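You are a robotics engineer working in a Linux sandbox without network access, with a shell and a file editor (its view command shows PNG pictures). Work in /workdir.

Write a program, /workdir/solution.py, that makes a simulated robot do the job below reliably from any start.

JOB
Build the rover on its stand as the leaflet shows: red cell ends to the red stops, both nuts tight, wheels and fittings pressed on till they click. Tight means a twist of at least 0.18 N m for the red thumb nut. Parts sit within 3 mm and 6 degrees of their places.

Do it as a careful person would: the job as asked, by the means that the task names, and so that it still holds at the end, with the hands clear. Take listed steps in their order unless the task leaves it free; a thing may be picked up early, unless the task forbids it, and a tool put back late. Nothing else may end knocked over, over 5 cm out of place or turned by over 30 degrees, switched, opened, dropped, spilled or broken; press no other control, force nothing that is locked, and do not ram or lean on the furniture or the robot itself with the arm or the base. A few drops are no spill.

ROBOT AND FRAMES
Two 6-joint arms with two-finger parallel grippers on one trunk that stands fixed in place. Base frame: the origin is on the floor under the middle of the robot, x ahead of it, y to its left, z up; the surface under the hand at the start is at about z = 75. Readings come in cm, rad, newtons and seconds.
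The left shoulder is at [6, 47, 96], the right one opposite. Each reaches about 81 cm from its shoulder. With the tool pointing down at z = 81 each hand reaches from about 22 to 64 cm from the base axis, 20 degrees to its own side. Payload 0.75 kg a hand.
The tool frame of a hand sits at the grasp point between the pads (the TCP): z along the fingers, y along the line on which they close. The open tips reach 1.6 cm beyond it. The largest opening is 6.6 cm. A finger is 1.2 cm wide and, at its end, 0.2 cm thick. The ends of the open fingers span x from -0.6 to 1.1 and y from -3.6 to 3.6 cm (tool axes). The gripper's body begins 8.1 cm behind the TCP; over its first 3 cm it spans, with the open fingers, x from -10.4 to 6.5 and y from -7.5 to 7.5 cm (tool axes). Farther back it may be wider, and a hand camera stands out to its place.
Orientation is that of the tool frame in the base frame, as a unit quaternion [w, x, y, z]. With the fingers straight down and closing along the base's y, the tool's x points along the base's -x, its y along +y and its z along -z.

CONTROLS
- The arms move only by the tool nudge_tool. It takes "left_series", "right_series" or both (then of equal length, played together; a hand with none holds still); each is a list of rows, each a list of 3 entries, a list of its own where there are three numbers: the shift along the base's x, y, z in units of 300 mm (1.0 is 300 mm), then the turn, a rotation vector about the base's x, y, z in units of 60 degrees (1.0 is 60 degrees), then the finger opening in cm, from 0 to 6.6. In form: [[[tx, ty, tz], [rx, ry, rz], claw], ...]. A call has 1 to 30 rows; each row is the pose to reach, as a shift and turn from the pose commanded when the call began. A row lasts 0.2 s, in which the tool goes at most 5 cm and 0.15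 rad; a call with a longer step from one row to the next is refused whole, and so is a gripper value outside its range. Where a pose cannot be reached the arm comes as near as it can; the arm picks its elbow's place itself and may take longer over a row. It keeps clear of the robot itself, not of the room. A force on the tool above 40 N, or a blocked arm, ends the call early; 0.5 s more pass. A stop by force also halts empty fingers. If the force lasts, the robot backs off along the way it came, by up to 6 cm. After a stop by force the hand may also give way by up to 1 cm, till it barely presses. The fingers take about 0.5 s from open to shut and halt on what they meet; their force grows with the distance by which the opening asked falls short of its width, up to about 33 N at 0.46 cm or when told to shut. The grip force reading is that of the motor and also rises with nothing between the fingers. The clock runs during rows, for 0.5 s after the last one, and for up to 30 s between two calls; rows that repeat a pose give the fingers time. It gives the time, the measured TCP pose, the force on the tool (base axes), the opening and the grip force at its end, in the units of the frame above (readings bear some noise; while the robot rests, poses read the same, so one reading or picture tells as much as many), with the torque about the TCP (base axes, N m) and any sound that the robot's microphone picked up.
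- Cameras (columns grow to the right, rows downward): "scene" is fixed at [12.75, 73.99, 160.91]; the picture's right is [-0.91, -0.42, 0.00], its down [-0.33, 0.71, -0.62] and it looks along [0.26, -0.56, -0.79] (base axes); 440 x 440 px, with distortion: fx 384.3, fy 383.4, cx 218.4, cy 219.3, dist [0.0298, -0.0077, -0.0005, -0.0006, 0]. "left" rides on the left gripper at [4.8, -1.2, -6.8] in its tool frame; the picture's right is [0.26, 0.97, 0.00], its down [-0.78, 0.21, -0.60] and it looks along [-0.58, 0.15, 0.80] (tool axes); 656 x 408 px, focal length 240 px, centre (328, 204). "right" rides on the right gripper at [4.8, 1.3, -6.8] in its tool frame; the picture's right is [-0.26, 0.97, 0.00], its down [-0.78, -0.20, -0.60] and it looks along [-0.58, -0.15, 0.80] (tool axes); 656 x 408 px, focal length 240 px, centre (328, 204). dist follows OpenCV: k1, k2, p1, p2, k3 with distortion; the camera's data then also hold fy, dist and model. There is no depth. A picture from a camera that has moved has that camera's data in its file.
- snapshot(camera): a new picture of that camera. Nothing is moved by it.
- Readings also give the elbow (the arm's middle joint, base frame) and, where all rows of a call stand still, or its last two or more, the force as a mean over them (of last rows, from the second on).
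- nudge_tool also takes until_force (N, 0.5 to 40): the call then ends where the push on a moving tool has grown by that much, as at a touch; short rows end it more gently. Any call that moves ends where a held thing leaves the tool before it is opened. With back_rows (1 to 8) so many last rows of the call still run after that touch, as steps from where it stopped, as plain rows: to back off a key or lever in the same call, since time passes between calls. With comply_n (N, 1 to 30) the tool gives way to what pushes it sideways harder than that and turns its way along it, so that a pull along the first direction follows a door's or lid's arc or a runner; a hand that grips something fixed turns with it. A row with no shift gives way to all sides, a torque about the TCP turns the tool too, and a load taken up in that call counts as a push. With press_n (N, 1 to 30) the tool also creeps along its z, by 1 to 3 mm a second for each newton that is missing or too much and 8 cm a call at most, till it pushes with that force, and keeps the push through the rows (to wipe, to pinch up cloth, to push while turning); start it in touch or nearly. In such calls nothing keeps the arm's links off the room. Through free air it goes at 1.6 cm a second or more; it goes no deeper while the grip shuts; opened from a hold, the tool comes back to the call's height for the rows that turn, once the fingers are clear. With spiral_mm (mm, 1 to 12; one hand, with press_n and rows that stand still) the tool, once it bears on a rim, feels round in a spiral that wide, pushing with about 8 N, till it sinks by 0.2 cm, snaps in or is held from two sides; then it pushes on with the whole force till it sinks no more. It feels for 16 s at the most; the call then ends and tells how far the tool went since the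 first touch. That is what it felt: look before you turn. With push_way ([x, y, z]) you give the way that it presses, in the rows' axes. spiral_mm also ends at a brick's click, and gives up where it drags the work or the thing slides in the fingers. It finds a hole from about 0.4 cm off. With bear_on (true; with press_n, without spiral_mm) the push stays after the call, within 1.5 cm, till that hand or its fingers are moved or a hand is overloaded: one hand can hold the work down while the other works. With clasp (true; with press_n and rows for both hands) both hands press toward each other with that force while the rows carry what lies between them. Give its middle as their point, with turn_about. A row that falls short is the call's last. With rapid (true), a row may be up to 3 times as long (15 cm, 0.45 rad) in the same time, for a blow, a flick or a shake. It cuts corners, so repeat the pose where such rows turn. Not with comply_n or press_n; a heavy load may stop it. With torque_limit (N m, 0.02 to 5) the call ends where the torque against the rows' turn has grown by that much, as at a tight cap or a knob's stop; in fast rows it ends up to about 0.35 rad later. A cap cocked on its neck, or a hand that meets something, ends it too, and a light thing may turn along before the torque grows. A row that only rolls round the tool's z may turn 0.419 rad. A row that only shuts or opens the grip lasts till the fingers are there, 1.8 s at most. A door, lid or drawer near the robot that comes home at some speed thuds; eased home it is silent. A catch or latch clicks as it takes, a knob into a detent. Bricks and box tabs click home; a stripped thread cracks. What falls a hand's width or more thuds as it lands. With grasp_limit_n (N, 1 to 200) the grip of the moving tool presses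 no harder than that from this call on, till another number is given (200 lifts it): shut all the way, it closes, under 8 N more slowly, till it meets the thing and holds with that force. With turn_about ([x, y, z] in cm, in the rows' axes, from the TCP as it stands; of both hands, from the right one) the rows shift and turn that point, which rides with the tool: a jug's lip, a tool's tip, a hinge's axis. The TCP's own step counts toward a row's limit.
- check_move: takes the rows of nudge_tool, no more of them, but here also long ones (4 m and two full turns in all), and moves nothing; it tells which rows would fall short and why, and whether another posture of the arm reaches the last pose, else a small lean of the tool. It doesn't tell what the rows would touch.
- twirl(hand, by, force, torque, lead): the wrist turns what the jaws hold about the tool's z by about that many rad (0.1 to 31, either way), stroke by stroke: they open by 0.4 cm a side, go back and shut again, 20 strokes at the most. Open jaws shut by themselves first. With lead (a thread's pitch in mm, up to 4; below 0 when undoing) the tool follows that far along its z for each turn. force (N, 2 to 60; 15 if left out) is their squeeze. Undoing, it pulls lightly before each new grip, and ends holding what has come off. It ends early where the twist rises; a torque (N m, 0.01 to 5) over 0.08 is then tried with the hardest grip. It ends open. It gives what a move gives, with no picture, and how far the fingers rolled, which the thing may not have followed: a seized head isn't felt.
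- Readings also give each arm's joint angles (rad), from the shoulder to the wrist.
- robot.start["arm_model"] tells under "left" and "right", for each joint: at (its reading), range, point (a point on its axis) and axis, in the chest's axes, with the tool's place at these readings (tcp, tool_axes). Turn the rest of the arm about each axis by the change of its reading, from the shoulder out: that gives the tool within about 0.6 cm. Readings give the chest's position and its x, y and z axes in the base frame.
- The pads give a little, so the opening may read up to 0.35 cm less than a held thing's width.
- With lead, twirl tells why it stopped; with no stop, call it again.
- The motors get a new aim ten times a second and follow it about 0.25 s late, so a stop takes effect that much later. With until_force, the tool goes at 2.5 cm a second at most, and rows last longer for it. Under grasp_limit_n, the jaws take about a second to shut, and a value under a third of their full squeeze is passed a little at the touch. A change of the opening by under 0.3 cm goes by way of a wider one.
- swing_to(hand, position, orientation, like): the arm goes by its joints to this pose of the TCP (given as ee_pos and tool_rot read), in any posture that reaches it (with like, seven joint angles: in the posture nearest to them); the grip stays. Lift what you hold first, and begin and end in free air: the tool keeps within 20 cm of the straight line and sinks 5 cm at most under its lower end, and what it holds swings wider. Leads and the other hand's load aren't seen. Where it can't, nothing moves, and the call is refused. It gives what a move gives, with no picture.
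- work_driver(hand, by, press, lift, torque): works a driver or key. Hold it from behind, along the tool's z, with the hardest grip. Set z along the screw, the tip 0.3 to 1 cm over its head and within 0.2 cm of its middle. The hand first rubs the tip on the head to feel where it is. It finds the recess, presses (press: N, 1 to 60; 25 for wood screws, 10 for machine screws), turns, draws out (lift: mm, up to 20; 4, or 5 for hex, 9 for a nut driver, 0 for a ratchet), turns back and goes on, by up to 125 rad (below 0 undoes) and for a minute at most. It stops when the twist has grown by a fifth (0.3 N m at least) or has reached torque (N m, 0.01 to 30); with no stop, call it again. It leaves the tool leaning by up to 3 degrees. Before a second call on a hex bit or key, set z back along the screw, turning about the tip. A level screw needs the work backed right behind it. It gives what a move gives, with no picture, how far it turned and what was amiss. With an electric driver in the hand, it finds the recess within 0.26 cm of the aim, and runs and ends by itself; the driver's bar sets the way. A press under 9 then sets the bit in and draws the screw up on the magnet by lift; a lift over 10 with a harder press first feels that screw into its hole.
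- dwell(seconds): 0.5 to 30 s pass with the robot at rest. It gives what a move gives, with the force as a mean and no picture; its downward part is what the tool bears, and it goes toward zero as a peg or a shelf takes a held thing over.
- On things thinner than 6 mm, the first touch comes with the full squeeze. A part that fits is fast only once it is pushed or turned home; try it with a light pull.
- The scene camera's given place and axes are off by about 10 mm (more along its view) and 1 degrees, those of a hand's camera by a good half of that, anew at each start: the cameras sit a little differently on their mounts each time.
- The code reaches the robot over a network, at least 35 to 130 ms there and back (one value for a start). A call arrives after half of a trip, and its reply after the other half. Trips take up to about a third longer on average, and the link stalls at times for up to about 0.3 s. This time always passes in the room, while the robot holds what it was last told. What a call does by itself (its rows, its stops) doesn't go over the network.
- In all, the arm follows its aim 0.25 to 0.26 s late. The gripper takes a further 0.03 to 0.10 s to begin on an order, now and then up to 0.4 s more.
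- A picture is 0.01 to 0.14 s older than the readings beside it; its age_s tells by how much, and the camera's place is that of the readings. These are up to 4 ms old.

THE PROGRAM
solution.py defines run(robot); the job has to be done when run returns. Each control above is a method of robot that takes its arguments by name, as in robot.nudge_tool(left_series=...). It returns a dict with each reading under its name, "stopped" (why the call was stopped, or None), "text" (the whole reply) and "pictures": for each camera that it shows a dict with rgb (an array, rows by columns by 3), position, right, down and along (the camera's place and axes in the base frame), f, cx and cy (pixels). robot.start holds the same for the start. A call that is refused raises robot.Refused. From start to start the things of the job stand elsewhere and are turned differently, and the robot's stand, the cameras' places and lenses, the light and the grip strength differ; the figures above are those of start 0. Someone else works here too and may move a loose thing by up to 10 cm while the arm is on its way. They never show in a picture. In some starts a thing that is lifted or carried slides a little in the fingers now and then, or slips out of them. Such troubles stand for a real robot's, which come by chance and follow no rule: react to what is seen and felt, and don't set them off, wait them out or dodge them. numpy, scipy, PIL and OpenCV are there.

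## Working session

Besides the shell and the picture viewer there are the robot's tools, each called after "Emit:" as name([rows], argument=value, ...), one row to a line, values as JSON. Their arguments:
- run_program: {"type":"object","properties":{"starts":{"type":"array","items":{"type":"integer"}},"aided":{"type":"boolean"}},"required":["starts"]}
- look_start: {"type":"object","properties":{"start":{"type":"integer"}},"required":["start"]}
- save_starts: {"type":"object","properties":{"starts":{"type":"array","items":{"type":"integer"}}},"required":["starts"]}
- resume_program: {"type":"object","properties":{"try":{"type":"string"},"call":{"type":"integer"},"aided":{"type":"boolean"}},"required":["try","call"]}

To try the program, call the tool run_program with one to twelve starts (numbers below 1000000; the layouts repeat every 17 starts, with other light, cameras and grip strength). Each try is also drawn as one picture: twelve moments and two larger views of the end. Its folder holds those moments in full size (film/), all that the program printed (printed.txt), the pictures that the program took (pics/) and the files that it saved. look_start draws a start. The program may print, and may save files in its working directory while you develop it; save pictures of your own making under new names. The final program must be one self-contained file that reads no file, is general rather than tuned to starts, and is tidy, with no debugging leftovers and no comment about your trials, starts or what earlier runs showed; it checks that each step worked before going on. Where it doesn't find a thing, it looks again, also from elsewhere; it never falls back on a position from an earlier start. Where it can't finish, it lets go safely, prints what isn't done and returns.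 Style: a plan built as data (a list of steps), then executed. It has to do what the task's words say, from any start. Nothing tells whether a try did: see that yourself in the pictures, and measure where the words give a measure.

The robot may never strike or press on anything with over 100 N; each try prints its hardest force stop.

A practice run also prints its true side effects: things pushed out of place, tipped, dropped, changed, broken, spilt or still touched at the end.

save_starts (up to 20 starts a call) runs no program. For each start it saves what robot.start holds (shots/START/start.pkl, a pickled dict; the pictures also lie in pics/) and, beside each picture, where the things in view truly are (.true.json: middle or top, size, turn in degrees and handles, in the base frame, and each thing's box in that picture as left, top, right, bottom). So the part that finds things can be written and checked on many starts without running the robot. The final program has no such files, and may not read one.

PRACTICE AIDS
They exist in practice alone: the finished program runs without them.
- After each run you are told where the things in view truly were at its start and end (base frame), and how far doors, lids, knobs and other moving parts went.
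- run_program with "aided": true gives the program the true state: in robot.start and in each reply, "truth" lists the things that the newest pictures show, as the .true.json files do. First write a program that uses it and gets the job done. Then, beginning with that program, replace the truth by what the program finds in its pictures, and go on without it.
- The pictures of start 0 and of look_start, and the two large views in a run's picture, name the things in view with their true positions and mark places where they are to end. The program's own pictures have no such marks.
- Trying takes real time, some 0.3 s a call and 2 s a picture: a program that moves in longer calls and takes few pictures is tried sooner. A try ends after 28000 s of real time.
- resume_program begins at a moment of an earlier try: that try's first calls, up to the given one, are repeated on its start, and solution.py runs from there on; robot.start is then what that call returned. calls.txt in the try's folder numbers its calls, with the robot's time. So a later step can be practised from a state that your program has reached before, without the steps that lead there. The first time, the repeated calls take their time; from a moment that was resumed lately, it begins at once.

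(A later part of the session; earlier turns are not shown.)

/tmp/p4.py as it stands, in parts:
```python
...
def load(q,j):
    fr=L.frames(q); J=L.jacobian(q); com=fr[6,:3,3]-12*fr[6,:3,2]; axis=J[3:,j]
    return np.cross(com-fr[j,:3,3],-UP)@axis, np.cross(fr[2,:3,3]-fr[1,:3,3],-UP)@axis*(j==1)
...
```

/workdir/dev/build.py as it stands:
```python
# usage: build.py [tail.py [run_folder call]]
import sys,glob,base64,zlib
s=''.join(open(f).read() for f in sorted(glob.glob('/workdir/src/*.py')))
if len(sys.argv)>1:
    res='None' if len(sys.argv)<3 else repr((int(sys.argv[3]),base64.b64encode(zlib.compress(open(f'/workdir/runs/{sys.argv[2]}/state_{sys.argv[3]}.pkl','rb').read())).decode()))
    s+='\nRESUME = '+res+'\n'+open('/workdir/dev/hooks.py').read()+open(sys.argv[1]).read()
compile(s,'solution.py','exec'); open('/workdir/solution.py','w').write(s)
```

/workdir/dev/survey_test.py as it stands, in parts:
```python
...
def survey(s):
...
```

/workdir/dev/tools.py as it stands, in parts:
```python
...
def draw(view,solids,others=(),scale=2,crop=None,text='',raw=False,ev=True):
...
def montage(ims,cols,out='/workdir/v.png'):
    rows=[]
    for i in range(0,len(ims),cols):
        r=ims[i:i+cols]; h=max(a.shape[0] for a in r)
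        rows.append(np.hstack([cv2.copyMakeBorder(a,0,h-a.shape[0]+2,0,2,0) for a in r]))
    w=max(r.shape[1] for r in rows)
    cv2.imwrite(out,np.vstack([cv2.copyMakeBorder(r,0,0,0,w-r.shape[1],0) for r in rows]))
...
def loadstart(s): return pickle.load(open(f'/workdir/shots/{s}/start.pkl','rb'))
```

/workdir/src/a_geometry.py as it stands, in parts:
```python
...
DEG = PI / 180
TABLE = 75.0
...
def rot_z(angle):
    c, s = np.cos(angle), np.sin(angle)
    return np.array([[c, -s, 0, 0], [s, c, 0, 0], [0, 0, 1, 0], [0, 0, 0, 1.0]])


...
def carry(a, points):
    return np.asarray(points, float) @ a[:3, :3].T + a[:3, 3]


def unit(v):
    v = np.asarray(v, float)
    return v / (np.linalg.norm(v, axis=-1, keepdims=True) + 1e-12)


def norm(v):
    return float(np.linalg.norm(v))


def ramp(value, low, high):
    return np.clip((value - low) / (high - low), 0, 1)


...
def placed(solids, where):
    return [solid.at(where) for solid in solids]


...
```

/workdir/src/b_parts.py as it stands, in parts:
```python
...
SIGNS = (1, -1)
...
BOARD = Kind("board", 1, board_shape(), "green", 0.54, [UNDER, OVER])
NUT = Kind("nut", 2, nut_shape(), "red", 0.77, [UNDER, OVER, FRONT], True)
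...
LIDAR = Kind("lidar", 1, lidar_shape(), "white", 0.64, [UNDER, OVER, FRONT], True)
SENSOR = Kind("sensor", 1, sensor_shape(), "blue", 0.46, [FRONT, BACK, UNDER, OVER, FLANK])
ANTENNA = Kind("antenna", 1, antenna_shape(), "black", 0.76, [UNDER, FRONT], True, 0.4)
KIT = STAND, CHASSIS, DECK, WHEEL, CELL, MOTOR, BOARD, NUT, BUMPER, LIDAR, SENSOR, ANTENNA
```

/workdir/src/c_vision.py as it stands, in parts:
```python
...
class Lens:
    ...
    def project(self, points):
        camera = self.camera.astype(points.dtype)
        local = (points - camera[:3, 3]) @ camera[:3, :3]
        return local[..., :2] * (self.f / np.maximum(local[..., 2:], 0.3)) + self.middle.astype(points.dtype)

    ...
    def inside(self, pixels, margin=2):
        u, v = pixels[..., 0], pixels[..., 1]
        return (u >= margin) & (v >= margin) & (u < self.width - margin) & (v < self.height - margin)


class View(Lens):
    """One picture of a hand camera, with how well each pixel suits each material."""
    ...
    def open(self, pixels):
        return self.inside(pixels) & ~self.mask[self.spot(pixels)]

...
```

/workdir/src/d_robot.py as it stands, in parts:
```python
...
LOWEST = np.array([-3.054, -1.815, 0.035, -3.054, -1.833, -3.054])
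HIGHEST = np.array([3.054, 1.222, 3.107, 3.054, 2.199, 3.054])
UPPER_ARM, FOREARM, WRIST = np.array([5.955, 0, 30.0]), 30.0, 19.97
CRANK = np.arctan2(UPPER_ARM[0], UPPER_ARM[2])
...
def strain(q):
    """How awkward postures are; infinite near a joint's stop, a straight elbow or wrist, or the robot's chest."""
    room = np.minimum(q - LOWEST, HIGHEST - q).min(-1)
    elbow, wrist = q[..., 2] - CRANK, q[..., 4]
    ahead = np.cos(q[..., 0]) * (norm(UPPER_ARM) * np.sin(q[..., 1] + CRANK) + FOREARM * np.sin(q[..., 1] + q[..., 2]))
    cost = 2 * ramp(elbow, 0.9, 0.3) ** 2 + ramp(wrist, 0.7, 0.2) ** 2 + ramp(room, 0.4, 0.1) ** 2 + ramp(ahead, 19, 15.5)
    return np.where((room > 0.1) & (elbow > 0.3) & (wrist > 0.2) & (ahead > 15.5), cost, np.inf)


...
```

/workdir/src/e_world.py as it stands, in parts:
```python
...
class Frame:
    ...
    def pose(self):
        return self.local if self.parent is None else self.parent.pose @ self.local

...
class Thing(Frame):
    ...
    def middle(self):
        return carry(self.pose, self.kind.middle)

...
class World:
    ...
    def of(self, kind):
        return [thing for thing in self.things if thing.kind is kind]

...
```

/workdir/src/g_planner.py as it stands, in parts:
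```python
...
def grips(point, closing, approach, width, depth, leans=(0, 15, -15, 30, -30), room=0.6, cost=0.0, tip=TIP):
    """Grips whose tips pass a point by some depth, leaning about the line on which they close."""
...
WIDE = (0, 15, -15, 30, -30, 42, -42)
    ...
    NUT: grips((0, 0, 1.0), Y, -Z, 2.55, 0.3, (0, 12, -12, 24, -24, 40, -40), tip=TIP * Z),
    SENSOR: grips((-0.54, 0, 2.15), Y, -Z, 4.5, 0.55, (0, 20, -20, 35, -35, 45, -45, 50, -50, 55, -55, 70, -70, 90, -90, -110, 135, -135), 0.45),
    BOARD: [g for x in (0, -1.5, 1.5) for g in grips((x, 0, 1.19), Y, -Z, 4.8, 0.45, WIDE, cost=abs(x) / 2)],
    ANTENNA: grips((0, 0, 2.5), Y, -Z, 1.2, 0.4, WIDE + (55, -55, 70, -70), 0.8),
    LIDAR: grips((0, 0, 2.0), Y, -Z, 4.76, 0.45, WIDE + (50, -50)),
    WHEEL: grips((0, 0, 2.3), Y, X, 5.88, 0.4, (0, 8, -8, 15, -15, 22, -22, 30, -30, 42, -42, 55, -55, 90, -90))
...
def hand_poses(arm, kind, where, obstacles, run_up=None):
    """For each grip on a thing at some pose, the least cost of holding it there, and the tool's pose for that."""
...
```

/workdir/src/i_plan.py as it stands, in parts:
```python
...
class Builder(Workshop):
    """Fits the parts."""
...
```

```bash
cd /workdir; cat dev/redo.py; cat dev/tools.py | head -70; ls /tmp/stub21/*.pkl | tail -8; grep things /tmp/stub21/log.txt
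```

```text
# helpers: load a saved state, redo fits on recorded pictures
exec(open('/workdir/dev/show.py').read().split("if __name__")[0])
class Unp(pickle.Unpickler):
    def persistent_load(s,p): return {'kind':lambda:KINDS[p[1]],'grip':lambda:GRIPS[KINDS[p[1][0]]][p[1][1]],'robot':lambda:None,'none':lambda:None,'class':lambda:globals()[p[1]]}[p[0]]()
def state(run,c): return Unp(open(f'/workdir/runs/{run}/state_{c}.pkl','rb')).load()
def fits(run): return pickle.load(open(f'/workdir/runs/{run}/fits.pkl','rb'))
def fitted(run,c,name): v=getview(run,c); return [v.camera@f[3] for f in fits(run) if f[0]==v.call and f[1]==name][-1]
import sys,glob,pickle,json,os,time
for _f in sorted(glob.glob('/workdir/src/*.py')): exec(compile(open(_f).read(),_f,'exec'),globals())
np.set_printoptions(precision=2,suppress=True,linewidth=170)
def campose(p): return pose(p['position'],Rotation.from_matrix(np.array([p['right'],p['down'],p['along']]).T).as_matrix())
def draw(view,solids,others=(),scale=2,crop=None,text='',raw=False,ev=True):
    im=np.clip(view.rgb,0,255).astype(np.uint8)[:,:,::-1]
    o=Outline(view,solids,others,spacing=3,most=1500)
    if crop is None:
        if o.count: lo=o.pixels.min(0)-14; hi=o.pixels.max(0)+14
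        else: lo,hi=np.array([0,0]),np.array([656,408])
        crop=[int(max(0,lo[0])),int(max(0,lo[1])),int(min(656,hi[0])),int(min(408,hi[1]))]
    if scale>50: scale=min(scale/(crop[2]-crop[0]),0.75*scale/(crop[3]-crop[1]))
    im=cv2.resize(im[crop[1]:crop[3],crop[0]:crop[2]],None,fx=scale,fy=scale,interpolation=cv2.INTER_CUBIC)
    if not raw and o.count:
        s,e=o.evidence(3); good=match(s,e,np.zeros(o.count),1.)[2]
        for p,g in zip(o.pixels,good):
            q=((p-crop[:2]+0.5)*scale-0.5)*16
            cv2.circle(im,(int(q[0]),int(q[1])),14,(0,255,0) if g>0.3 else (255,0,255),-1,cv2.LINE_AA,4)
    im=im[::-1,::-1].copy(); cv2.putText(im,text,(3,14),0,0.5,(0,255,255),1)
    return im
def montage(ims,cols,out='/workdir/v.png'):
    rows=[]
    for i in range(0,len(ims),cols):
        r=ims[i:i+cols]; h=max(a.shape[0] for a in r)
        rows.append(np.hstack([cv2.copyMakeBorder(a,0,h-a.shape[0]+2,0,2,0) for a in r]))
    w=max(r.shape[1] for r in rows)
    cv2.imwrite(out,np.vstack([cv2.copyMakeBorder(r,0,0,0,w-r.shape[1],0) for r in rows]))
def ortho(view,where,xs,ys,z,ppc=40,grid=True):
    X,Y=np.meshgrid(np.arange(xs[0],xs[1],1/ppc),np.arange(ys[1],ys[0],-1/ppc))
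    px=view.project(carry(where,np.stack([X,Y,np.full_like(X,z)],-1))).astype(np.float32)
    im=np.clip(cv2.remap(view.rgb,px[...,0],px[...,1],cv2.INTER_CUBIC),0,255).astype(np.uint8)[:,:,::-1].copy()
    if grid:
        for x in range(int(np.ceil(xs[0])),int(xs[1])+1):
            for y in range(int(np.ceil(ys[0])),int(ys[1])+1):
                cv2.circle(im,(int(round((x-xs[0])*ppc)),int(round((ys[1]-y)*ppc))),2 if x==0 or y==0 else 1,(0,255,0),-1)
            cv2.putText(im,str(x),(int((x-xs[0])*ppc)-5,10),0,0.35,(0,255,255),1)
        for y in range(int(np.ceil(ys[0])),int(ys[1])+1): cv2.putText(im,str(y),(0,int((ys[1]-y)*ppc)+4),0,0.35,(0,255,255),1)
    return im
def q2T(p,q): return pose(p,Rotation.from_quat([q[1],q[2],q[3],q[0]]).as_matrix())
def refine_dims(build,dims,obs,free=None,rounds=5,sig=0.15,reach=4,verbose=True,fixprior=None):
    """obs: list of dicts(view,pose,cov,[arg],[others],[group]); dims refined together with one pose per group."""
    names=list(free or dims); d0=dict(dims); dims=dict(dims)
    for it in range(rounds):
        n=len(names); groups={}
        for i,o in enumerate(obs): groups.setdefault(o.get('group',i),[]).append(o)
        H=np.diag([1/(sig[k] if isinstance(sig,dict) else sig)**2 for k in names]); b=H@np.array([d0[k]-dims[k] for k in names]); cache={}; store=[]; sc=[]
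        for g in groups.values():
            A=np.zeros((n+6,n+6)); r=np.zeros(n+6)
            for o in g:
                key=o.get('arg')
                if key not in cache:
                    mk=(lambda d:build(d,key)) if key is not None else build
                    base=mk(dims); flat=lambda S:np.concatenate([s.corners for s in S]+[h.corners for s in S for h in s.holes])
                    c0=flat(base); cache[key]=(base,np.stack([(flat(mk({**dims,k:dims[k]+1e-3}))-c0)/1e-3 for k in names],-1) if names else np.zeros((len(c0),3,0)))
                base,D=cache[key]; body=placed(base,o['pose']); v=o['view']
                ol=Outline(v,body,o.get('others',()),most=900)
                if ol.count<8: continue
                eye=v.camera[:3,3]; idx=[]; off=0
                for s,cut in [(s,False) for s in body]+[(h,True) for s in body for h in s.holes]:
                    f=s.planes[:,:3]@eye+s.planes[:,3]>0; a_,b_=f[s.edges[:,2]],f[s.edges[:,3]]
                    keep=s.sharp if cut else (s.sharp&(a_|b_))|(a_!=b_)
                    idx.append(s.edges[keep,:2]+off); off+=len(s.corners)
                idx=np.concatenate(idx)[ol.line]; C=np.concatenate([s.corners for s in body]+[h.corners for s in body for h in s.holes])
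                t=(np.linalg.norm(ol.points-C[idx[:,0]],axis=1)/np.linalg.norm(C[idx[:,1]]-C[idx[:,0]],axis=1))[:,None,None]
                dP=D[idx[:,0]]*(1-t)+D[idx[:,1]]*t
                J=ol.slopes(o['pose'][:3,3]); Jd=np.einsum('ni,nik->nk',J[:,:3]@o['pose'][:3,:3],dP)
                s_,e_=ol.evidence(reach+3); wd=max(0.8,reach*0.6*0.65**it)
                sure,offs,bst=match(s_,e_,np.zeros(ol.count),wd); sc.append(match(s_,e_,np.zeros(ol.count),1.)[2]@ol.weight/ol.weight.sum())
                JJ=np.c_[Jd,J]; W=sure*ol.weight*0.3/0.5**2
                A+=(JJ*W[:,None]).T@JJ; r+=JJ.T@(W*offs)
/tmp/stub21/state_275.pkl
/tmp/stub21/state_300.pkl
/tmp/stub21/state_317.pkl
/tmp/stub21/state_408.pkl
/tmp/stub21/state_425.pkl
/tmp/stub21/state_518.pkl
/tmp/stub21/state_53.pkl
/tmp/stub21/state_81.pkl
[0 0s] things wheel 5.6 [60.9 -0.3 78.3]; wheel 2.8 [ 60.5 -20.5  78.1]; wheel 4.1 [60.7 -7.1 78.4]; wheel 2.7 [ 60.6 -13.8  78.3]; cell 2.6 [ 53.5 -19.8  76.1]; cell 2.1 [ 48.  -19.8  76.3]; lidar 1.8 [ 32.3 -19.5  77.2]; antenna 2.2 [ 40.1 -21.6  80.1]; motor 1.6 [ 53.7 -10.9  76.7]; motor 4.2 [53.8 -1.6 76.6]; sensor 1.2 [65.8 11.1 75.9]; motor 3.1 [48.3 -1.6 76.5]; board 1.4 [36.2  9.  76. ]; stand 2.4 [46.1 24.8 76.8]; deck 2.7 [54.2 42.  77.8]; nut 1.7 [31.8 53.7 75.9]; bumper 1.4 [37.7 56.9 76.6]; chassis 1.9 [53.4 56.  77.5]; nut 0.8 [62.  29.7 76. ]; motor 1.0 [ 48.2 -10.9  76.6]
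```

```bash
cd /workdir; cat dev/lay.py; cat dev/show.py | head -30; ls shots/21 shots/21/pics; python - <<'E'
import pickle
for n in (17,18,20,21,22,23,24,25,27,28,31,33):
    L=pickle.load(open(f'/workdir/dev/sv/sv{n}.pkl','rb'))[0]
    print(n,[(x[1][:3,3].round(1).tolist(),x[1][:3,2].round(2).tolist(),round(x[2],1)) for x in L if x[0]=='sensor'])
E
```

```text
exec(open('/workdir/dev/tools.py').read())
def scene_ortho(n,z=75,ppc=3.0):
    p=loadstart(n)['pictures']['scene']; cam=campose(p)
    Yg,Xg=np.meshgrid(np.arange(95,-55,-1/ppc),np.arange(90,15,-1/ppc))
    P=np.stack([Xg,Yg,np.full_like(Xg,z)],-1).reshape(-1,3); loc=carry(inv(cam),P)
    K=np.array([[p['f'],0,p['cx']],[0,p.get('fy',p['f']),p['cy']],[0,0,1]])
    px=cv2.projectPoints(loc,np.zeros(3),np.zeros(3),K,np.array(p.get('dist',[0]*5),float))[0].reshape(*Xg.shape,2).astype(np.float32)
    im=cv2.remap(p['rgb'],px[...,0],px[...,1],cv2.INTER_LINEAR)[:,:,::-1].copy()
    for sy in (47,-47): cv2.circle(im,(int((95-sy)*ppc),int((90-6)*ppc)),int(60*ppc),(0,255,255),1)
    cv2.putText(im,str(n),(3,14),0,0.5,(0,0,255),2); return im
if __name__=='__main__': montage([scene_ortho(n) for n in range(17)],4)
# show.py run call [call...] : the pictures of those calls with the fits made in them
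exec(open('/workdir/dev/tools.py').read())
def stream(p):
    with open(p,'rb') as f:
        while True:
            try: yield pickle.load(f)
            except EOFError: return
def getview(run,c,V={}):
    if run not in V: V[run]={v[0]:v for v in stream(f'/workdir/runs/{run}/views.pkl')}
    c=min(V[run],key=lambda k:abs(k-c)); _,side,png,cam,tool,gap=V[run][c]
    v=View(dict(rgb=cv2.imdecode(png,1),f=240.2,cx=328,cy=204),cam); v.blockers=placed(fingers(gap)+knuckles(gap),tool); v.tool=tool; v.call=c; v.gap=gap
    return v
KINDS={k.name:k for k in list(globals().values()) if isinstance(k,Kind)}
if __name__=='__main__':
    run=sys.argv[1]; F=pickle.load(open(f'/workdir/runs/{run}/fits.pkl','rb')); ims=[]
    for a in sys.argv[2:]:
        raw=a[-1]=='.'; a=a.strip('.'); c,_,only=a.partition(':'); v=getview(run,int(c))
        last={f[1]+str(np.round(f[3][:3,3]/2)):f for f in F if f[0]==v.call}
        S=[s for f in last.values() if only in f[1] for s in placed(KINDS[f[1]].solids,v.camera@f[3])]
        O=[s for f in last.values() if only not in f[1] for s in placed(KINDS[f[1]].solids,v.camera@f[3])]
        ims.append(draw(v,S or [box((0,1),(0,1),(0,1),'red')],O,scale=520 if only else 0.8,crop=None if only else [0,0,656,408],text=str(v.call),raw=raw))
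    montage(ims,2 if len(ims)<5 else 3)
shots/21:
pics
start.pkl

shots/21/pics:
000_left.json
000_left.png
000_left.true.json
000_right.json
000_right.png
000_right.true.json
000_scene.json
000_scene.png
000_scene.true.json
17 []
18 [([41.4, 19.2, 75.9], [-0.87, 0.49, -0.01], np.float64(0.7))]
20 []
21 [([66.1, 9.5, 76.0], [-0.2, 0.98, 0.0], np.float64(1.2))]
22 [([40.4, -8.5, 76.2], [-0.95, 0.29, -0.09], np.float64(1.4)), ([40.5, -8.7, 76.0], [-0.95, 0.31, -0.09], np.float64(0.7))]
23 []
24 [([39.9, -17.0, 75.9], [-0.59, 0.81, -0.02], np.float64(0.7))]
25 [([29.7, -17.1, 75.8], [0.31, 0.95, 0.02], np.float64(2.4))]
27 [([25.8, -1.9, 76.0], [1.0, -0.06, -0.01], np.float64(0.6)), ([25.8, -1.9, 76.0], [1.0, -0.06, -0.01], np.float64(0.6))]
28 []
31 [([41.3, -17.5, 75.9], [-0.99, 0.16, -0.0], np.float64(0.7))]
33 [([49.6, 15.8, 75.9], [0.69, -0.72, 0.02], np.float64(0.8))]
```

Emit:
look_start(start=21)

```text
time_s: 0.0
left_ee_pos: [32.89, 13.0, 99.39]
left_tool_rot: [-0.007, 0.003, 1.0, 0.01]
left_contact_force: [-0.9, 0.2, 0.4]
left_torque: [-0.01, -0.02, -0.01]
left_finger_gap: 6.61
left_grasp_force: 0.0
left_joint angles: [0.902, 0.281, 0.0, 1.415, 0.0, 1.468, 0.897]
left_elbow: [14.74, 36.19, 123.16]
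right_ee_pos: [32.6, -13.47, 101.58]
right_tool_rot: [-0.006, -0.002, 1.0, -0.008]
right_contact_force: [0.0, 0.4, -1.0]
right_torque: [-0.01, 0.0, -0.04]
right_finger_gap: 6.61
right_grasp_force: 0.0
right_joint angles: [0.901, 0.253, 0.0, 1.386, 0.002, 1.524, 0.897]
right_elbow: [14.18, -36.5, 123.55]
chest position: [0.01, -0.01, 96.0]
chest axes: [[1.0, 0.0, 0.0], [0.0, 1.0, 0.0], [0.0, 0.0, 1.0]]
pictures: runs/028_start21/pics/000_scene.png, runs/028_start21/pics/000_right.png, runs/028_start21/pics/000_left.png
```

View /workdir/runs/028_start21/pics/000_scene.png

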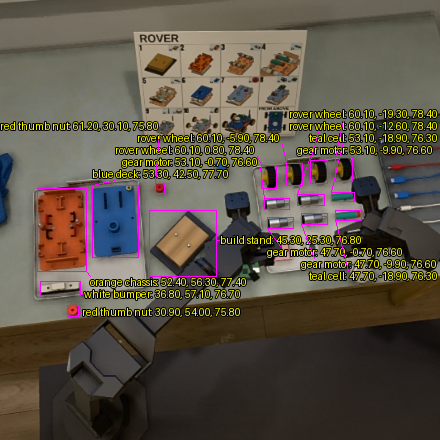

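```bash
cd /workdir; cat dev/survey_test.py; sed -n 70,120p dev/tools.py; ls runs | head -60; ls runs/010_start21
```

```text
exec(open('/workdir/dev/tools.py').read())
STARTS=[17,18,20,21,22,23,24,25,27,28,31,33]
NAMES={'build stand':'stand','orange chassis':'chassis','blue deck':'deck','gear motor':'motor','teal cell':'cell','rover wheel':'wheel','red thumb nut':'nut','white bumper':'bumper'}
def truth(s):
    T={}
    for f in glob.glob(f'/workdir/shots/{s}/pics/*.true.json')+glob.glob(f'/workdir/shots/{s-17}/pics/*.true.json'):
        for t in json.load(open(f))['things']: T[(t['name'],tuple(np.round(np.array(t['centre'][:2])/1.5)))]=t
    return list(T.values())
def survey(s):
    W=World(); W.log=[]; st=loadstart(s); eyes={k:Eye(W.filter,k,st) for k in ('left','right')}; L=pickle.load(open(f'/workdir/runs/010_start{s}/log.pkl','rb')); views=[]
    for n,(side,r,p) in enumerate(L):
        e=eyes[side]; e.take(r); v=e.view(p); e.calibrate(v)
        for t in list(W.things):
            ok=W.observe(e,v,t)
            if ok is not None: W.log.append((t.kind.name+'*',W.last[1],W.last[0],ok))
        for k in KIT: W.discover(e,v,k,[0])
        e.aim(v); views.append(v); W.log.append(n)
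    return W,views
if __name__=='__main__':
    for s in map(int,sys.argv[1:]):
        t0=time.time(); W,views=survey(s); T=truth(s); out=[]
        for k in KIT:
            row=[]
            for t in W.of(k):
                c=[np.array(x['centre']) for x in T if NAMES.get(x['name'])==k.name]
                err=min(norm(x-t.middle) for x in c) if c else None
                row.append('%.1f'%t.credit+('/e%.1f'%err if err is not None and err<3 else '@%.0f,%.0f,%.1f'%tuple(t.middle)))
            out.append(k.name[:3]+('' if len(row)==k.count else '!!')+' '+' '.join(row))
        print(s,'%.0fs'%(time.time()-t0),'; '.join(out))
        Q={}
        for l in W.log:
            if not isinstance(l,int): Q.setdefault(l[0].strip('*'),[]).append(l[1])
        pickle.dump(([(t.kind.name,t.pose,t.credit) for t in W.things],[(l if isinstance(l,int) else (l[0],l[1],l[2].pose,l[2].score)) for l in W.log],[v.camera for v in views]),open(f'/tmp/sv{s}.pkl','wb'))
        if len(sys.argv)==2:
            for l in W.log:
                if isinstance(l,int): print(' <view',l)
                elif l[1]>0.35: print('%s %.2f%s'%(l[0],l[1],'' if l[0][-1]=='*' else '@%.0f,%.0f'%tuple(l[2].pose[:2,3])),end=', ')
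                A+=(JJ*W[:,None]).T@JJ; r+=JJ.T@(W*offs)
            P=np.linalg.inv(g[0]['cov']); g[0].setdefault('pose0',g[0]['pose'])
            A[n:,n:]+=P; r[n:]-=P@step_between(g[0]['pose0'],g[0]['pose'])
            K=np.linalg.inv(A[n:,n:]); H+=A[:n,:n]-A[:n,n:]@K@A[n:,:n]; b+=r[:n]-A[:n,n:]@K@r[n:]; store.append((g,K,A[n:,:n],r[n:]))
        x=np.linalg.solve(H,b) if n else np.zeros(0)
        for k,v in zip(names,x): dims[k]=dims[k]+v
        for g,K,B,r in store:
            new=moved(g[0]['pose'],K@(r-B@x))
            for o in g: o['pose']=new
    if verbose and n:
        sd=np.sqrt(np.diag(np.linalg.inv(H)))
        print('score %.2f'%np.mean(sc),' '.join('%s=%.3f%s'%(k,dims[k],'' if s<0.02 else '(%.2f)'%s) for k,s in zip(names,sd)))
    return dims
def loadstart(s): return pickle.load(open(f'/workdir/shots/{s}/start.pkl','rb'))
002_start2
003_start2
005_start2
006_start2
007_start2
007_start3
007_start4
008_start0
008_start1
008_start10
008_start11
008_start12
008_start2
008_start3
008_start5
008_start6
008_start7
008_start8
008_start9
009_start2
010_start17
010_start18
010_start20
010_start21
010_start22
010_start23
010_start24
010_start25
010_start27
010_start28
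010_start31
010_start33
011_start2
012_start2
013_start2
014_start2
015_start2
016_start2
017_start2
017_start3
018_start2
019_start2
020_start2
021_start2
022_start2
023_start2
024_start2
025_start2
026_start2
027_start2
028_start21
calls.txt
film
film.png
log.pkl
pics
printed.txt
solution.py
```

```bash
cd /workdir; cat > /tmp/a.py <<'E'
exec(open('/workdir/dev/survey_test.py').read().split("if __name__")[0])
ims=[]
for s in map(int,sys.argv[1:]):
    W,views=survey(s)
    print(s,[(t.middle.round(1),round(t.credit,2)) for t in W.of(SENSOR)],[(round(q,2),carry(w,k.middle).round(0)) for q,k,w in W.hints if k is SENSOR], 'lacking',[k.name for k in KIT if len(W.of(k))<k.count],'extra',[k.name for k in KIT if len(W.of(k))>k.count])
    pickle.dump(([(t.kind.name,t.pose,t.credit) for t in W.things],[(q,k.name,w) for q,k,w in W.hints],[v.camera for v in views]),open(f'/tmp/sv{s}.pkl','wb'))
E
(python /tmp/a.py 21 17 20 23 28 22 > /tmp/a1.txt 2>&1 &); python /tmp/a.py 18 24 25 27 31 33; sleep 10; cat /tmp/a1.txt
```

```text
18 [(array([41.3, 21.5, 75.8]), np.float64(1.11))] [(np.float64(0.76), array([41., 21., 76.])), (np.float64(0.42), array([40., 22., 76.])), (np.float64(0.48), array([78., 34., 77.])), (np.float64(0.44), array([80., 33., 74.]))] lacking ['antenna'] extra ['wheel', 'motor', 'lidar']
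24 [(array([ 38.9, -15.4,  75.8]), np.float64(2.58))] [(np.float64(0.4), array([ 49., -25.,  73.])), (np.float64(0.56), array([66., 82., 75.])), (np.float64(0.4), array([76., 15., 74.]))] lacking [] extra []
25 [(array([ 30.1, -15.6,  75.6]), np.float64(3.88))] [(np.float64(0.72), array([51., 43., 76.])), (np.float64(0.46), array([65., 83., 74.])), (np.float64(0.41), array([74., 36., 77.])), (np.float64(0.43), array([72., 26., 76.]))] lacking [] extra ['wheel']
27 [(array([28. , -2.2, 75.9]), np.float64(3.35))] [(np.float64(0.46), array([80., 23., 74.])), (np.float64(0.43), array([78., 23., 76.]))] lacking ['board'] extra []
31 [(array([ 40. , -17.3,  75.8]), np.float64(1.83))] [(np.float64(0.52), array([ 53., -26.,  71.])), (np.float64(0.52), array([ 53., -26.,  71.])), (np.float64(0.43), array([ 52., -26.,  71.])), (np.float64(0.4), array([ 52., -26.,  71.])), (np.float64(0.49), array([ 49., -25.,  73.])), (np.float64(0.41), array([ 48., -25.,  73.])), (np.float64(0.48), array([64., 82., 76.])), (np.float64(0.42), array([66., 82., 74.])), (np.float64(0.46), array([76., 29., 75.])), (np.float64(0.46), array([75., 28., 75.])), (np.float64(0.47), array([73., 21., 75.]))] lacking [] extra []
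33 [(array([50.7, 14.7, 75.7]), np.float64(2.76))] [] lacking [] extra []
21 [(array([66. , 11.5, 75.7]), np.float64(2.7))] [(np.float64(0.64), array([67., 12., 76.])), (np.float64(0.4), array([48., 44., 76.])), (np.float64(0.72), array([65., 14., 77.])), (np.float64(0.44), array([66., 12., 76.]))] lacking [] extra ['nut', 'antenna']
17 [(array([ 70.8, -12.6,  75.9]), np.float64(0.97))] [(np.float64(0.63), array([ 72., -13.,  76.])), (np.float64(0.57), array([ 73., -12.,  76.])), (np.float64(0.44), array([72., 15., 74.])), (np.float64(0.49), array([65., 71., 75.])), (np.float64(0.41), array([70.,  8., 74.]))] lacking ['motor'] extra ['antenna']
20 [] [(np.float64(0.74), array([36.,  1., 77.])), (np.float64(0.54), array([67., 62., 75.])), (np.float64(0.5), array([65., 62., 77.])), (np.float64(0.4), array([75., 11., 77.]))] lacking ['motor', 'sensor'] extra ['wheel', 'cell', 'nut']
23 [(array([ 36.4, -32.3,  75.8]), np.float64(1.1))] [(np.float64(0.53), array([65., 66., 75.]))] lacking ['board', 'lidar'] extra ['nut']
28 [(array([41.4, 24.6, 75.6]), np.float64(1.26))] [(np.float64(0.73), array([41., 21., 75.])), (np.float64(0.65), array([41., 22., 75.])), (np.float64(0.42), array([76.,  8., 75.]))] lacking [] extra ['board', 'antenna']
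22 [(array([38.8, -7.9, 76.2]), np.float64(2.57))] [(np.float64(0.47), array([37., -7., 78.])), (np.float64(0.5), array([79.,  9., 77.]))] lacking [] extra ['motor', 'nut']
```

```bash
cd /workdir; cat > /tmp/b.py <<'E'
exec(open('/workdir/dev/tools.py').read())
ims=[]
for s in map(int,sys.argv[1:]):
    L=pickle.load(open(f'/workdir/runs/010_start{s}/log.pkl','rb')); T,H,C=pickle.load(open(f'/tmp/sv{s}.pkl','rb'))
    w=[t[1] for t in T if t[0]=='sensor']+[h[2] for h in sorted(H,key=lambda h:-h[0]) if h[1]=='sensor']; w=w[0]; m=carry(w,SENSOR.middle); o=[]
    for (side,r,p),c in zip(L,C):
        v=View(p,c); px=v.project(m)
        if v.inside(px,25) and (m-c[:3,3])@c[:3,2]>3: o.append((norm(m-c[:3,3]),v,px))
    for d,v,px in sorted(o,key=lambda a:a[0])[:2]:
        x,y=int(np.clip(px[0]-60,0,536)),int(np.clip(px[1]-45,0,318)); ims.append(draw(v,placed(SENSOR.solids,w),scale=2.5,crop=[x,y,x+120,y+90],raw=True,text='%d %s'%(s,m.round(0))))
montage(ims,4)
E
python /tmp/b.py 21 17 20 23 28 18
```

```text
(no output)
```

View /workdir/v.png

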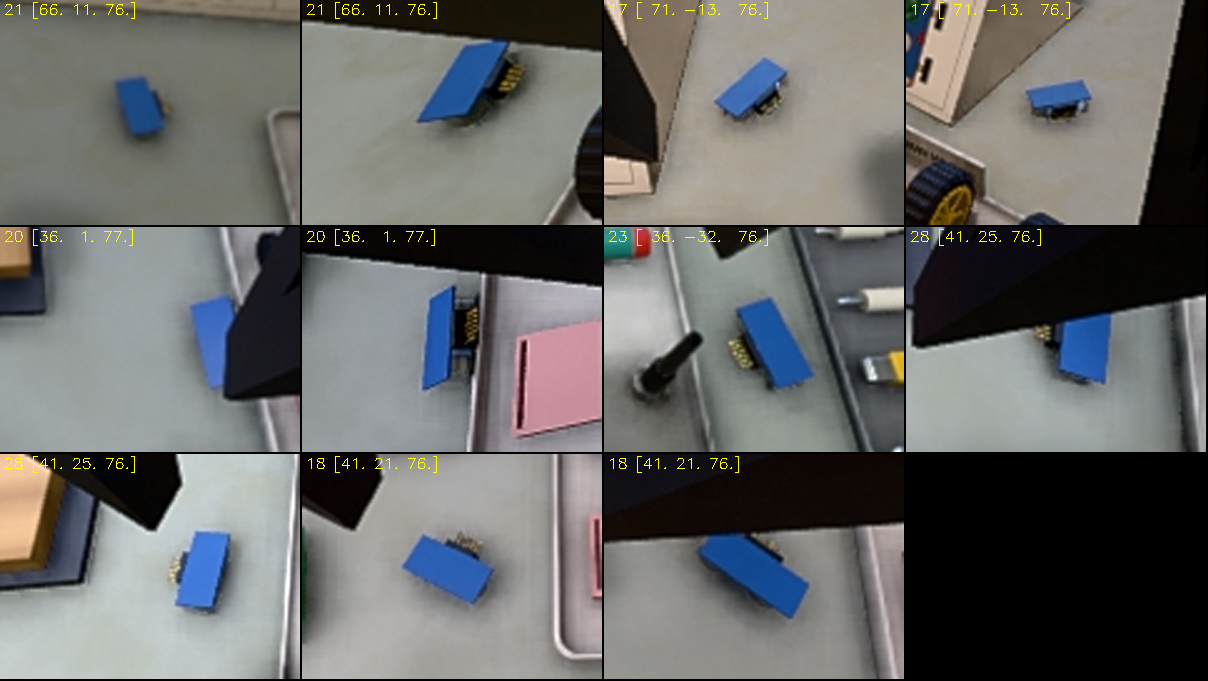

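```bash
cd /workdir; python - <<'E'
import re
p='src/g_planner.py'; s=open(p).read()
old="""    SENSOR: grips((-0.54, 0, 2.15), Y, -Z, 4.5, 0.55, (0, 20, -20, 35, -35, 45, -45, 50, -50, 55, -55, 70, -70, 90, -90, -110, 135, -135), 0.45),
"""
new="""    SENSOR: grips((-0.54, 0, 2.15), Y, -Z, 4.5, 0.55, (0, 20, -20, 35, -35, 45, -45, 50, -50, 55, -55, 70, -70, 90, -90, -110, -125, 135, -135), 0.45)
    + [g for s in SIGNS for g in grips((-0.54, 1.75 * s, 2.15), Z, X, 2.1, 0.5, s * np.array([0, -20, -33, -42, -48]), cost=1.5)]
    + [g for s in SIGNS for g in grips((-0.54, 0, 2.15), unit([0, 4.5, 2.1 * s]), X, 4.9, 0.5, (33, -33, 42, -42, 48, -48), cost=3)],
"""
assert old in s; open(p,'w').write(s.replace(old,new))
E
cat > /tmp/c.py <<'E'
exec(open('/workdir/dev/tools.py').read())
class R: start=loadstart(21)
b=Builder(R); b.world.things=[]
arm=b.arms['right']
for r in (62,66,70,72,73.5,75):
    row=[]
    for yaw in range(0,180,10):
        w=pose((6+r*.88,-47+r*.475,TABLE))@rot_z(yaw*DEG+.495)@pose(-carry(SENSOR.rests[0],SENSOR.pivot)*[1,1,0])@SENSOR.rests[0]
        c=hand_poses(arm,SENSOR,w,np.zeros((1,3)))[0]; row.append('%4.1f/%2d'%(c.min(),c.argmin()))
    print(r,' '.join(row))
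for k in (BOARD,LIDAR,NUT,ANTENNA):
  for r in (62,66,70,73):
    row=[]
    for yaw in range(0,180 if k is BOARD else 1,10):
        w=pose((6+r*.88,-47+r*.475,TABLE))@rot_z(yaw*DEG+.495)@pose(-carry(k.rests[0],k.pivot)*[1,1,0])@k.rests[0]
        c=hand_poses(arm,k,w,np.zeros((1,3)))[0]; row.append('%4.1f/%2d'%(c.min(),c.argmin()))
    print(k.name,r,' '.join(row))
E
python /tmp/c.py
```

```text
62  2.4/73  2.3/73  2.5/73  2.3/43  1.6/41  1.3/41  1.1/41  1.1/41  1.1/40  1.1/40  1.1/40  1.1/41  1.1/41  1.3/41  1.5/20  1.5/20  1.8/20  1.9/25
66  2.7/61  2.6/61  3.1/60  3.1/60  2.6/61  2.2/43  1.8/43  1.7/43  1.9/43  2.0/40  1.9/43  1.7/43  1.8/43  2.2/43  2.6/20  1.9/20  1.8/20  1.9/20
70  6.8/68  4.9/64  4.9/64  4.9/64  4.9/64  6.8/68  4.1/44  2.8/43  2.4/43  2.9/42  2.4/43  2.8/43  4.1/44  6.8/79  4.9/75  4.9/75  3.4/16  3.2/16
72  inf/ 0  inf/ 0  7.7/68  7.7/68  inf/ 0  inf/ 0  inf/ 0  6.1/46  4.2/44  4.3/44  4.2/44  6.1/46  inf/ 0  inf/ 0  inf/ 0  7.7/79  7.7/79  inf/ 0
73.5  inf/ 0  inf/ 0  inf/ 0  inf/ 0  inf/ 0  inf/ 0  inf/ 0  inf/ 0  inf/ 0  inf/ 0  inf/ 0  inf/ 0  inf/ 0  inf/ 0  inf/ 0  inf/ 0  inf/ 0  inf/ 0
75  inf/ 0  inf/ 0  inf/ 0  inf/ 0  inf/ 0  inf/ 0  inf/ 0  inf/ 0  inf/ 0  inf/ 0  inf/ 0  inf/ 0  inf/ 0  inf/ 0  inf/ 0  inf/ 0  inf/ 0  inf/ 0
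board 62  0.7/18  0.7/18  0.7/19  0.7/ 9  0.8/ 9  1.1/ 9  1.9/ 9  inf/ 0  inf/ 0  inf/ 0  inf/ 0  inf/ 0  1.9/ 6  1.1/ 6  0.8/ 6  0.7/ 6  0.7/30  0.7/31
board 66  1.3/ 8  1.1/ 9  1.1/ 9  1.4/23  2.0/23  4.6/27  inf/ 0  inf/ 0  inf/ 0  inf/ 0  inf/ 0  inf/ 0  inf/ 0  4.6/38  2.0/34  1.4/34  1.1/ 6  1.1/ 6
board 70  3.0/22  2.6/23  3.4/26  3.8/26  inf/ 0  inf/ 0  inf/ 0  inf/ 0  inf/ 0  inf/ 0  inf/ 0  inf/ 0  inf/ 0  inf/ 0  inf/ 0  3.8/39  3.4/39  2.6/34
board 73  inf/ 0  inf/ 0  inf/ 0  inf/ 0  inf/ 0  inf/ 0  inf/ 0  inf/ 0  inf/ 0  inf/ 0  inf/ 0  inf/ 0  inf/ 0  inf/ 0  inf/ 0  inf/ 0  inf/ 0  inf/ 0
lidar 62  0.7/ 6
lidar 66  1.0/ 6
lidar 70  2.5/10
lidar 73  inf/ 0
nut 62  0.5/ 7
nut 66  1.4/ 7
nut 70  2.8/10
nut 73  inf/ 0
antenna 62  0.6/ 5
antenna 66  1.0/ 6
antenna 70  2.2/10
antenna 73  inf/ 0
```

```bash
cd /workdir; python - <<'E'
p='src/g_planner.py'; s=open(p).read()
old="""    BOARD: [g for x in (0, -1.5, 1.5) for g in grips((x, 0, 1.19), Y, -Z, 4.8, 0.45, WIDE, cost=abs(x) / 2)],
"""
new="""    BOARD: [g for x in (0, -1.5, 1.5) for g in grips((x, 0, 1.19), Y, -Z, 4.8, 0.45, WIDE, cost=abs(x) / 2)]
    + grips((0, 0, 1.19), X, -Z, 6.0, 0.45, WIDE, cost=4),
"""
assert old in s; open(p,'w').write(s.replace(old,new))
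p='src/d_robot.py'; s=open(p).read()
s=s.replace("""    room = np.minimum(q - LOWEST, HIGHEST - q).min(-1)
""","""    room = (np.minimum(q - LOWEST, HIGHEST - q) - SPARE).min(-1)
""").replace("ramp(room, 0.4, 0.1) ** 2","ramp(room, 0.3, 0) ** 2").replace("(room > 0.1) &","(room > 0) &")
s=s.replace("""UPPER_ARM, FOREARM""","""SPARE = np.array([0.1, 0.025, 0.1, 0.1, 0.1, 0.1])
UPPER_ARM, FOREARM""",1)
open(p,'w').write(s)
E
python /tmp/c.py
sed -e 's/range(getattr(b, .step., 0), len(PLAN))/range(getattr(b, "step", 0), STOP)/' dev/t1.py > /tmp/t.py; (echo "STOP = 2"; sed -e 's/        else: print(.BUILT.)/        else: b.step = STOP; save_state(b, "stop"); print("reached", DEV["calls"])/' -e '/"park"/d' /tmp/t.py) > dev/t5.py; cat dev/t5.py
```

```text
62  2.4/73  2.3/73  2.3/73  1.9/43  1.3/41  1.1/41  1.0/41  1.0/41  1.0/40  1.0/40  1.0/40  1.0/41  1.0/41  1.1/41  1.3/41  1.5/20  1.7/24  1.7/25
66  2.4/61  2.4/61  2.9/60  2.9/60  2.4/61  1.9/43  1.6/43  1.6/43  1.7/40  1.6/40  1.7/40  1.6/43  1.6/43  1.9/43  2.1/20  1.6/20  1.6/20  1.7/20
70  4.8/64  4.2/61  4.5/64  4.5/64  4.2/61  4.8/64  3.4/43  2.4/43  2.1/43  2.5/42  2.1/43  2.4/43  3.4/43  4.8/75  4.2/70  3.8/16  2.9/16  2.6/20
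72  9.6/36  6.0/65  5.4/64  5.4/64  6.0/65  inf/ 0  6.2/46  4.0/44  3.5/43  3.9/44  3.5/43  4.0/44  6.2/46  inf/ 0  6.0/74  5.4/75  5.4/75  3.9/16
73.5  inf/ 0  inf/ 0  inf/ 0  inf/ 0  inf/ 0  inf/ 0  inf/ 0  6.3/46  4.6/44  4.4/44  4.6/44  6.3/46  inf/ 0  inf/ 0  inf/ 0  inf/ 0  inf/ 0  inf/ 0
75  inf/ 0  inf/ 0  inf/ 0  inf/ 0  inf/ 0  inf/ 0  inf/ 0  inf/ 0  inf/ 0  7.0/46  inf/ 0  inf/ 0  inf/ 0  inf/ 0  inf/ 0  inf/ 0  inf/ 0  inf/ 0
board 62  0.5/ 4  0.6/ 4  0.5/ 5  0.6/ 9  0.6/ 9  0.8/ 9  1.4/ 9  2.5/47  2.6/46  2.5/46  2.6/46  2.5/47  1.4/ 6  0.8/ 6  0.6/ 6  0.6/ 6  0.5/ 2  0.6/ 3
board 66  1.1/ 8  1.0/ 9  0.9/ 9  1.1/ 9  1.6/23  3.1/23  3.1/51  2.9/51  3.0/51  3.1/50  3.0/51  2.9/51  3.1/51  3.1/34  1.6/34  1.1/ 6  0.9/ 6  1.0/ 6
board 70  2.5/22  2.2/23  2.7/23  3.3/26  inf/ 0  inf/ 0  5.9/54  5.1/54  5.0/54  5.1/54  5.0/54  5.1/54  5.9/54  inf/ 0  inf/ 0  3.3/39  2.7/34  2.2/34
board 73  3.9/26  4.0/26  5.0/27  inf/ 0  inf/ 0  inf/ 0  inf/ 0  inf/ 0  inf/ 0  inf/ 0  inf/ 0  inf/ 0  inf/ 0  inf/ 0  inf/ 0  inf/ 0  5.0/38  4.0/39
lidar 62  0.5/ 5
lidar 66  0.8/ 6
lidar 70  2.1/10
lidar 73  5.3/15
nut 62  0.4/ 6
nut 66  1.0/ 7
nut 70  2.4/13
nut 73  inf/ 0
antenna 62  0.5/ 5
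antenna 66  0.8/ 6
antenna 70  1.9/10
antenna 73  3.4/10
STOP = 2
def attempt(builder, name, action, arguments):
    try:
        action(builder, *arguments); return True
    except (Trouble, builder.robot.Refused) as trouble:
        say('TROUBLE', name, trouble, ' < '.join(f.name for f in traceback.extract_tb(trouble.__traceback__)[:0:-1] if f.name != 'new')); print('[%d] %s: %s' % (DEV['calls'], name, str(trouble)[:70]))
        DEV['troubles'] = DEV.get('troubles', 0) + 1
        if DEV['troubles'] > 14: raise RuntimeError('too many troubles')
        return False
def run(robot):
    b = begin(robot)
    try:
        for b.step in range(getattr(b, "step", 0), STOP):
            step = PLAN[b.step]; save_state(b, step[0]); DEV['quiet'] = b.step == 0
            if not carry_out(b, step): print('FAILED', step[0]); break
            if b.step == 0: things(b)
        else: b.step = STOP; save_state(b, "stop"); print("reached", DEV["calls"])
    except Exception:
        say(traceback.format_exc()[-1500:]); print('CRASH', traceback.format_exc()[-200:])
    finish()
```

```bash
cd /workdir; python dev/build.py dev/t5.py; timeout 500 python dev/sim.py 31 2>&1 | tail -5; grep -v 'settled\|see .* True\|jaws\|misfit' /tmp/sim31/log.txt | cut -c1-200 | tail -20
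```

```text
reached 39
31 sim 58s pics 13 cpu 81s
[22 34s]   rehearse sensor g4.4 h0.0; wheel g0.5 h10.0; wheel g0.0 h10.0; wheel g1.8 h10.0
[22 34s] burden 17.9 [49.34 29.86] -137
[22 34s]   rehearse sensor g4.5 h0.0; wheel g0.0 h10.0; wheel g2.2 h10.0; wheel g0.6 h10.0
[22 34s] burden 17.9 [49.09 27.7 ] 43
[22 34s]   rehearse sensor g4.4 h0.0; wheel g0.5 h10.0; wheel g0.0 h10.0; wheel g2.9 h10.0
[22 34s] burden 18.4 [49.09 27.7 ] -137
[22 34s]   rehearse nut g0.9 h10.0; sensor g4.5 h0.0; wheel g0.0 h10.0; wheel g2.1 h10.0; wheel g0.6 h10.0
[22 34s] burden 18.9 [50.64 31.61] 43
[22 34s]   rehearse nut g0.9 h10.0; sensor g4.4 h0.0; wheel g0.5 h10.0; wheel g0.0 h10.0; wheel g2.3 h10.0
[22 34s] burden 18.9 [50.64 31.61] -137
[22 34s]   rehearse sensor g4.4 h0.0; wheel g0.5 h10.0; wheel g0.0 h10.0; wheel g1.8 h10.0
[22 34s] route stand [53.25 28.32 76.81] left grip 0 lean 0 relay None
[30 45s]   bore [-0. -0.  0.] [0. 0. 0.] F [ 0.   0.2 -0.3] gap 5.09156598798369
[31 47s]   bore [-0. -0.  0.] [0. 0. 0.] F [ 0.   0.2 -0.3] gap 5.09156598798369
[32 48s]   bore [ 0. -0.  0.] [0. 0. 0.] F [ 0.   0.2 -0.3] gap 5.09156598798369
[33 50s]   bore [ 0. -0.  0.] [0. 0. 0.] F [ 0.   0.2 -0.3] gap 5.09156598798369
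[34 51s]   bore [ 0. -0.  0.] [-0. -0.  0.] F [ 0.   0.2 -0.3] gap 5.09156598798369
[39 58s] drawn [-3.91  1.54  0.    0.    0.   -0.44] [-3.96  1.56  0.01] -25
[39 58s] STATE stop
[39 58s] END real 81s
```

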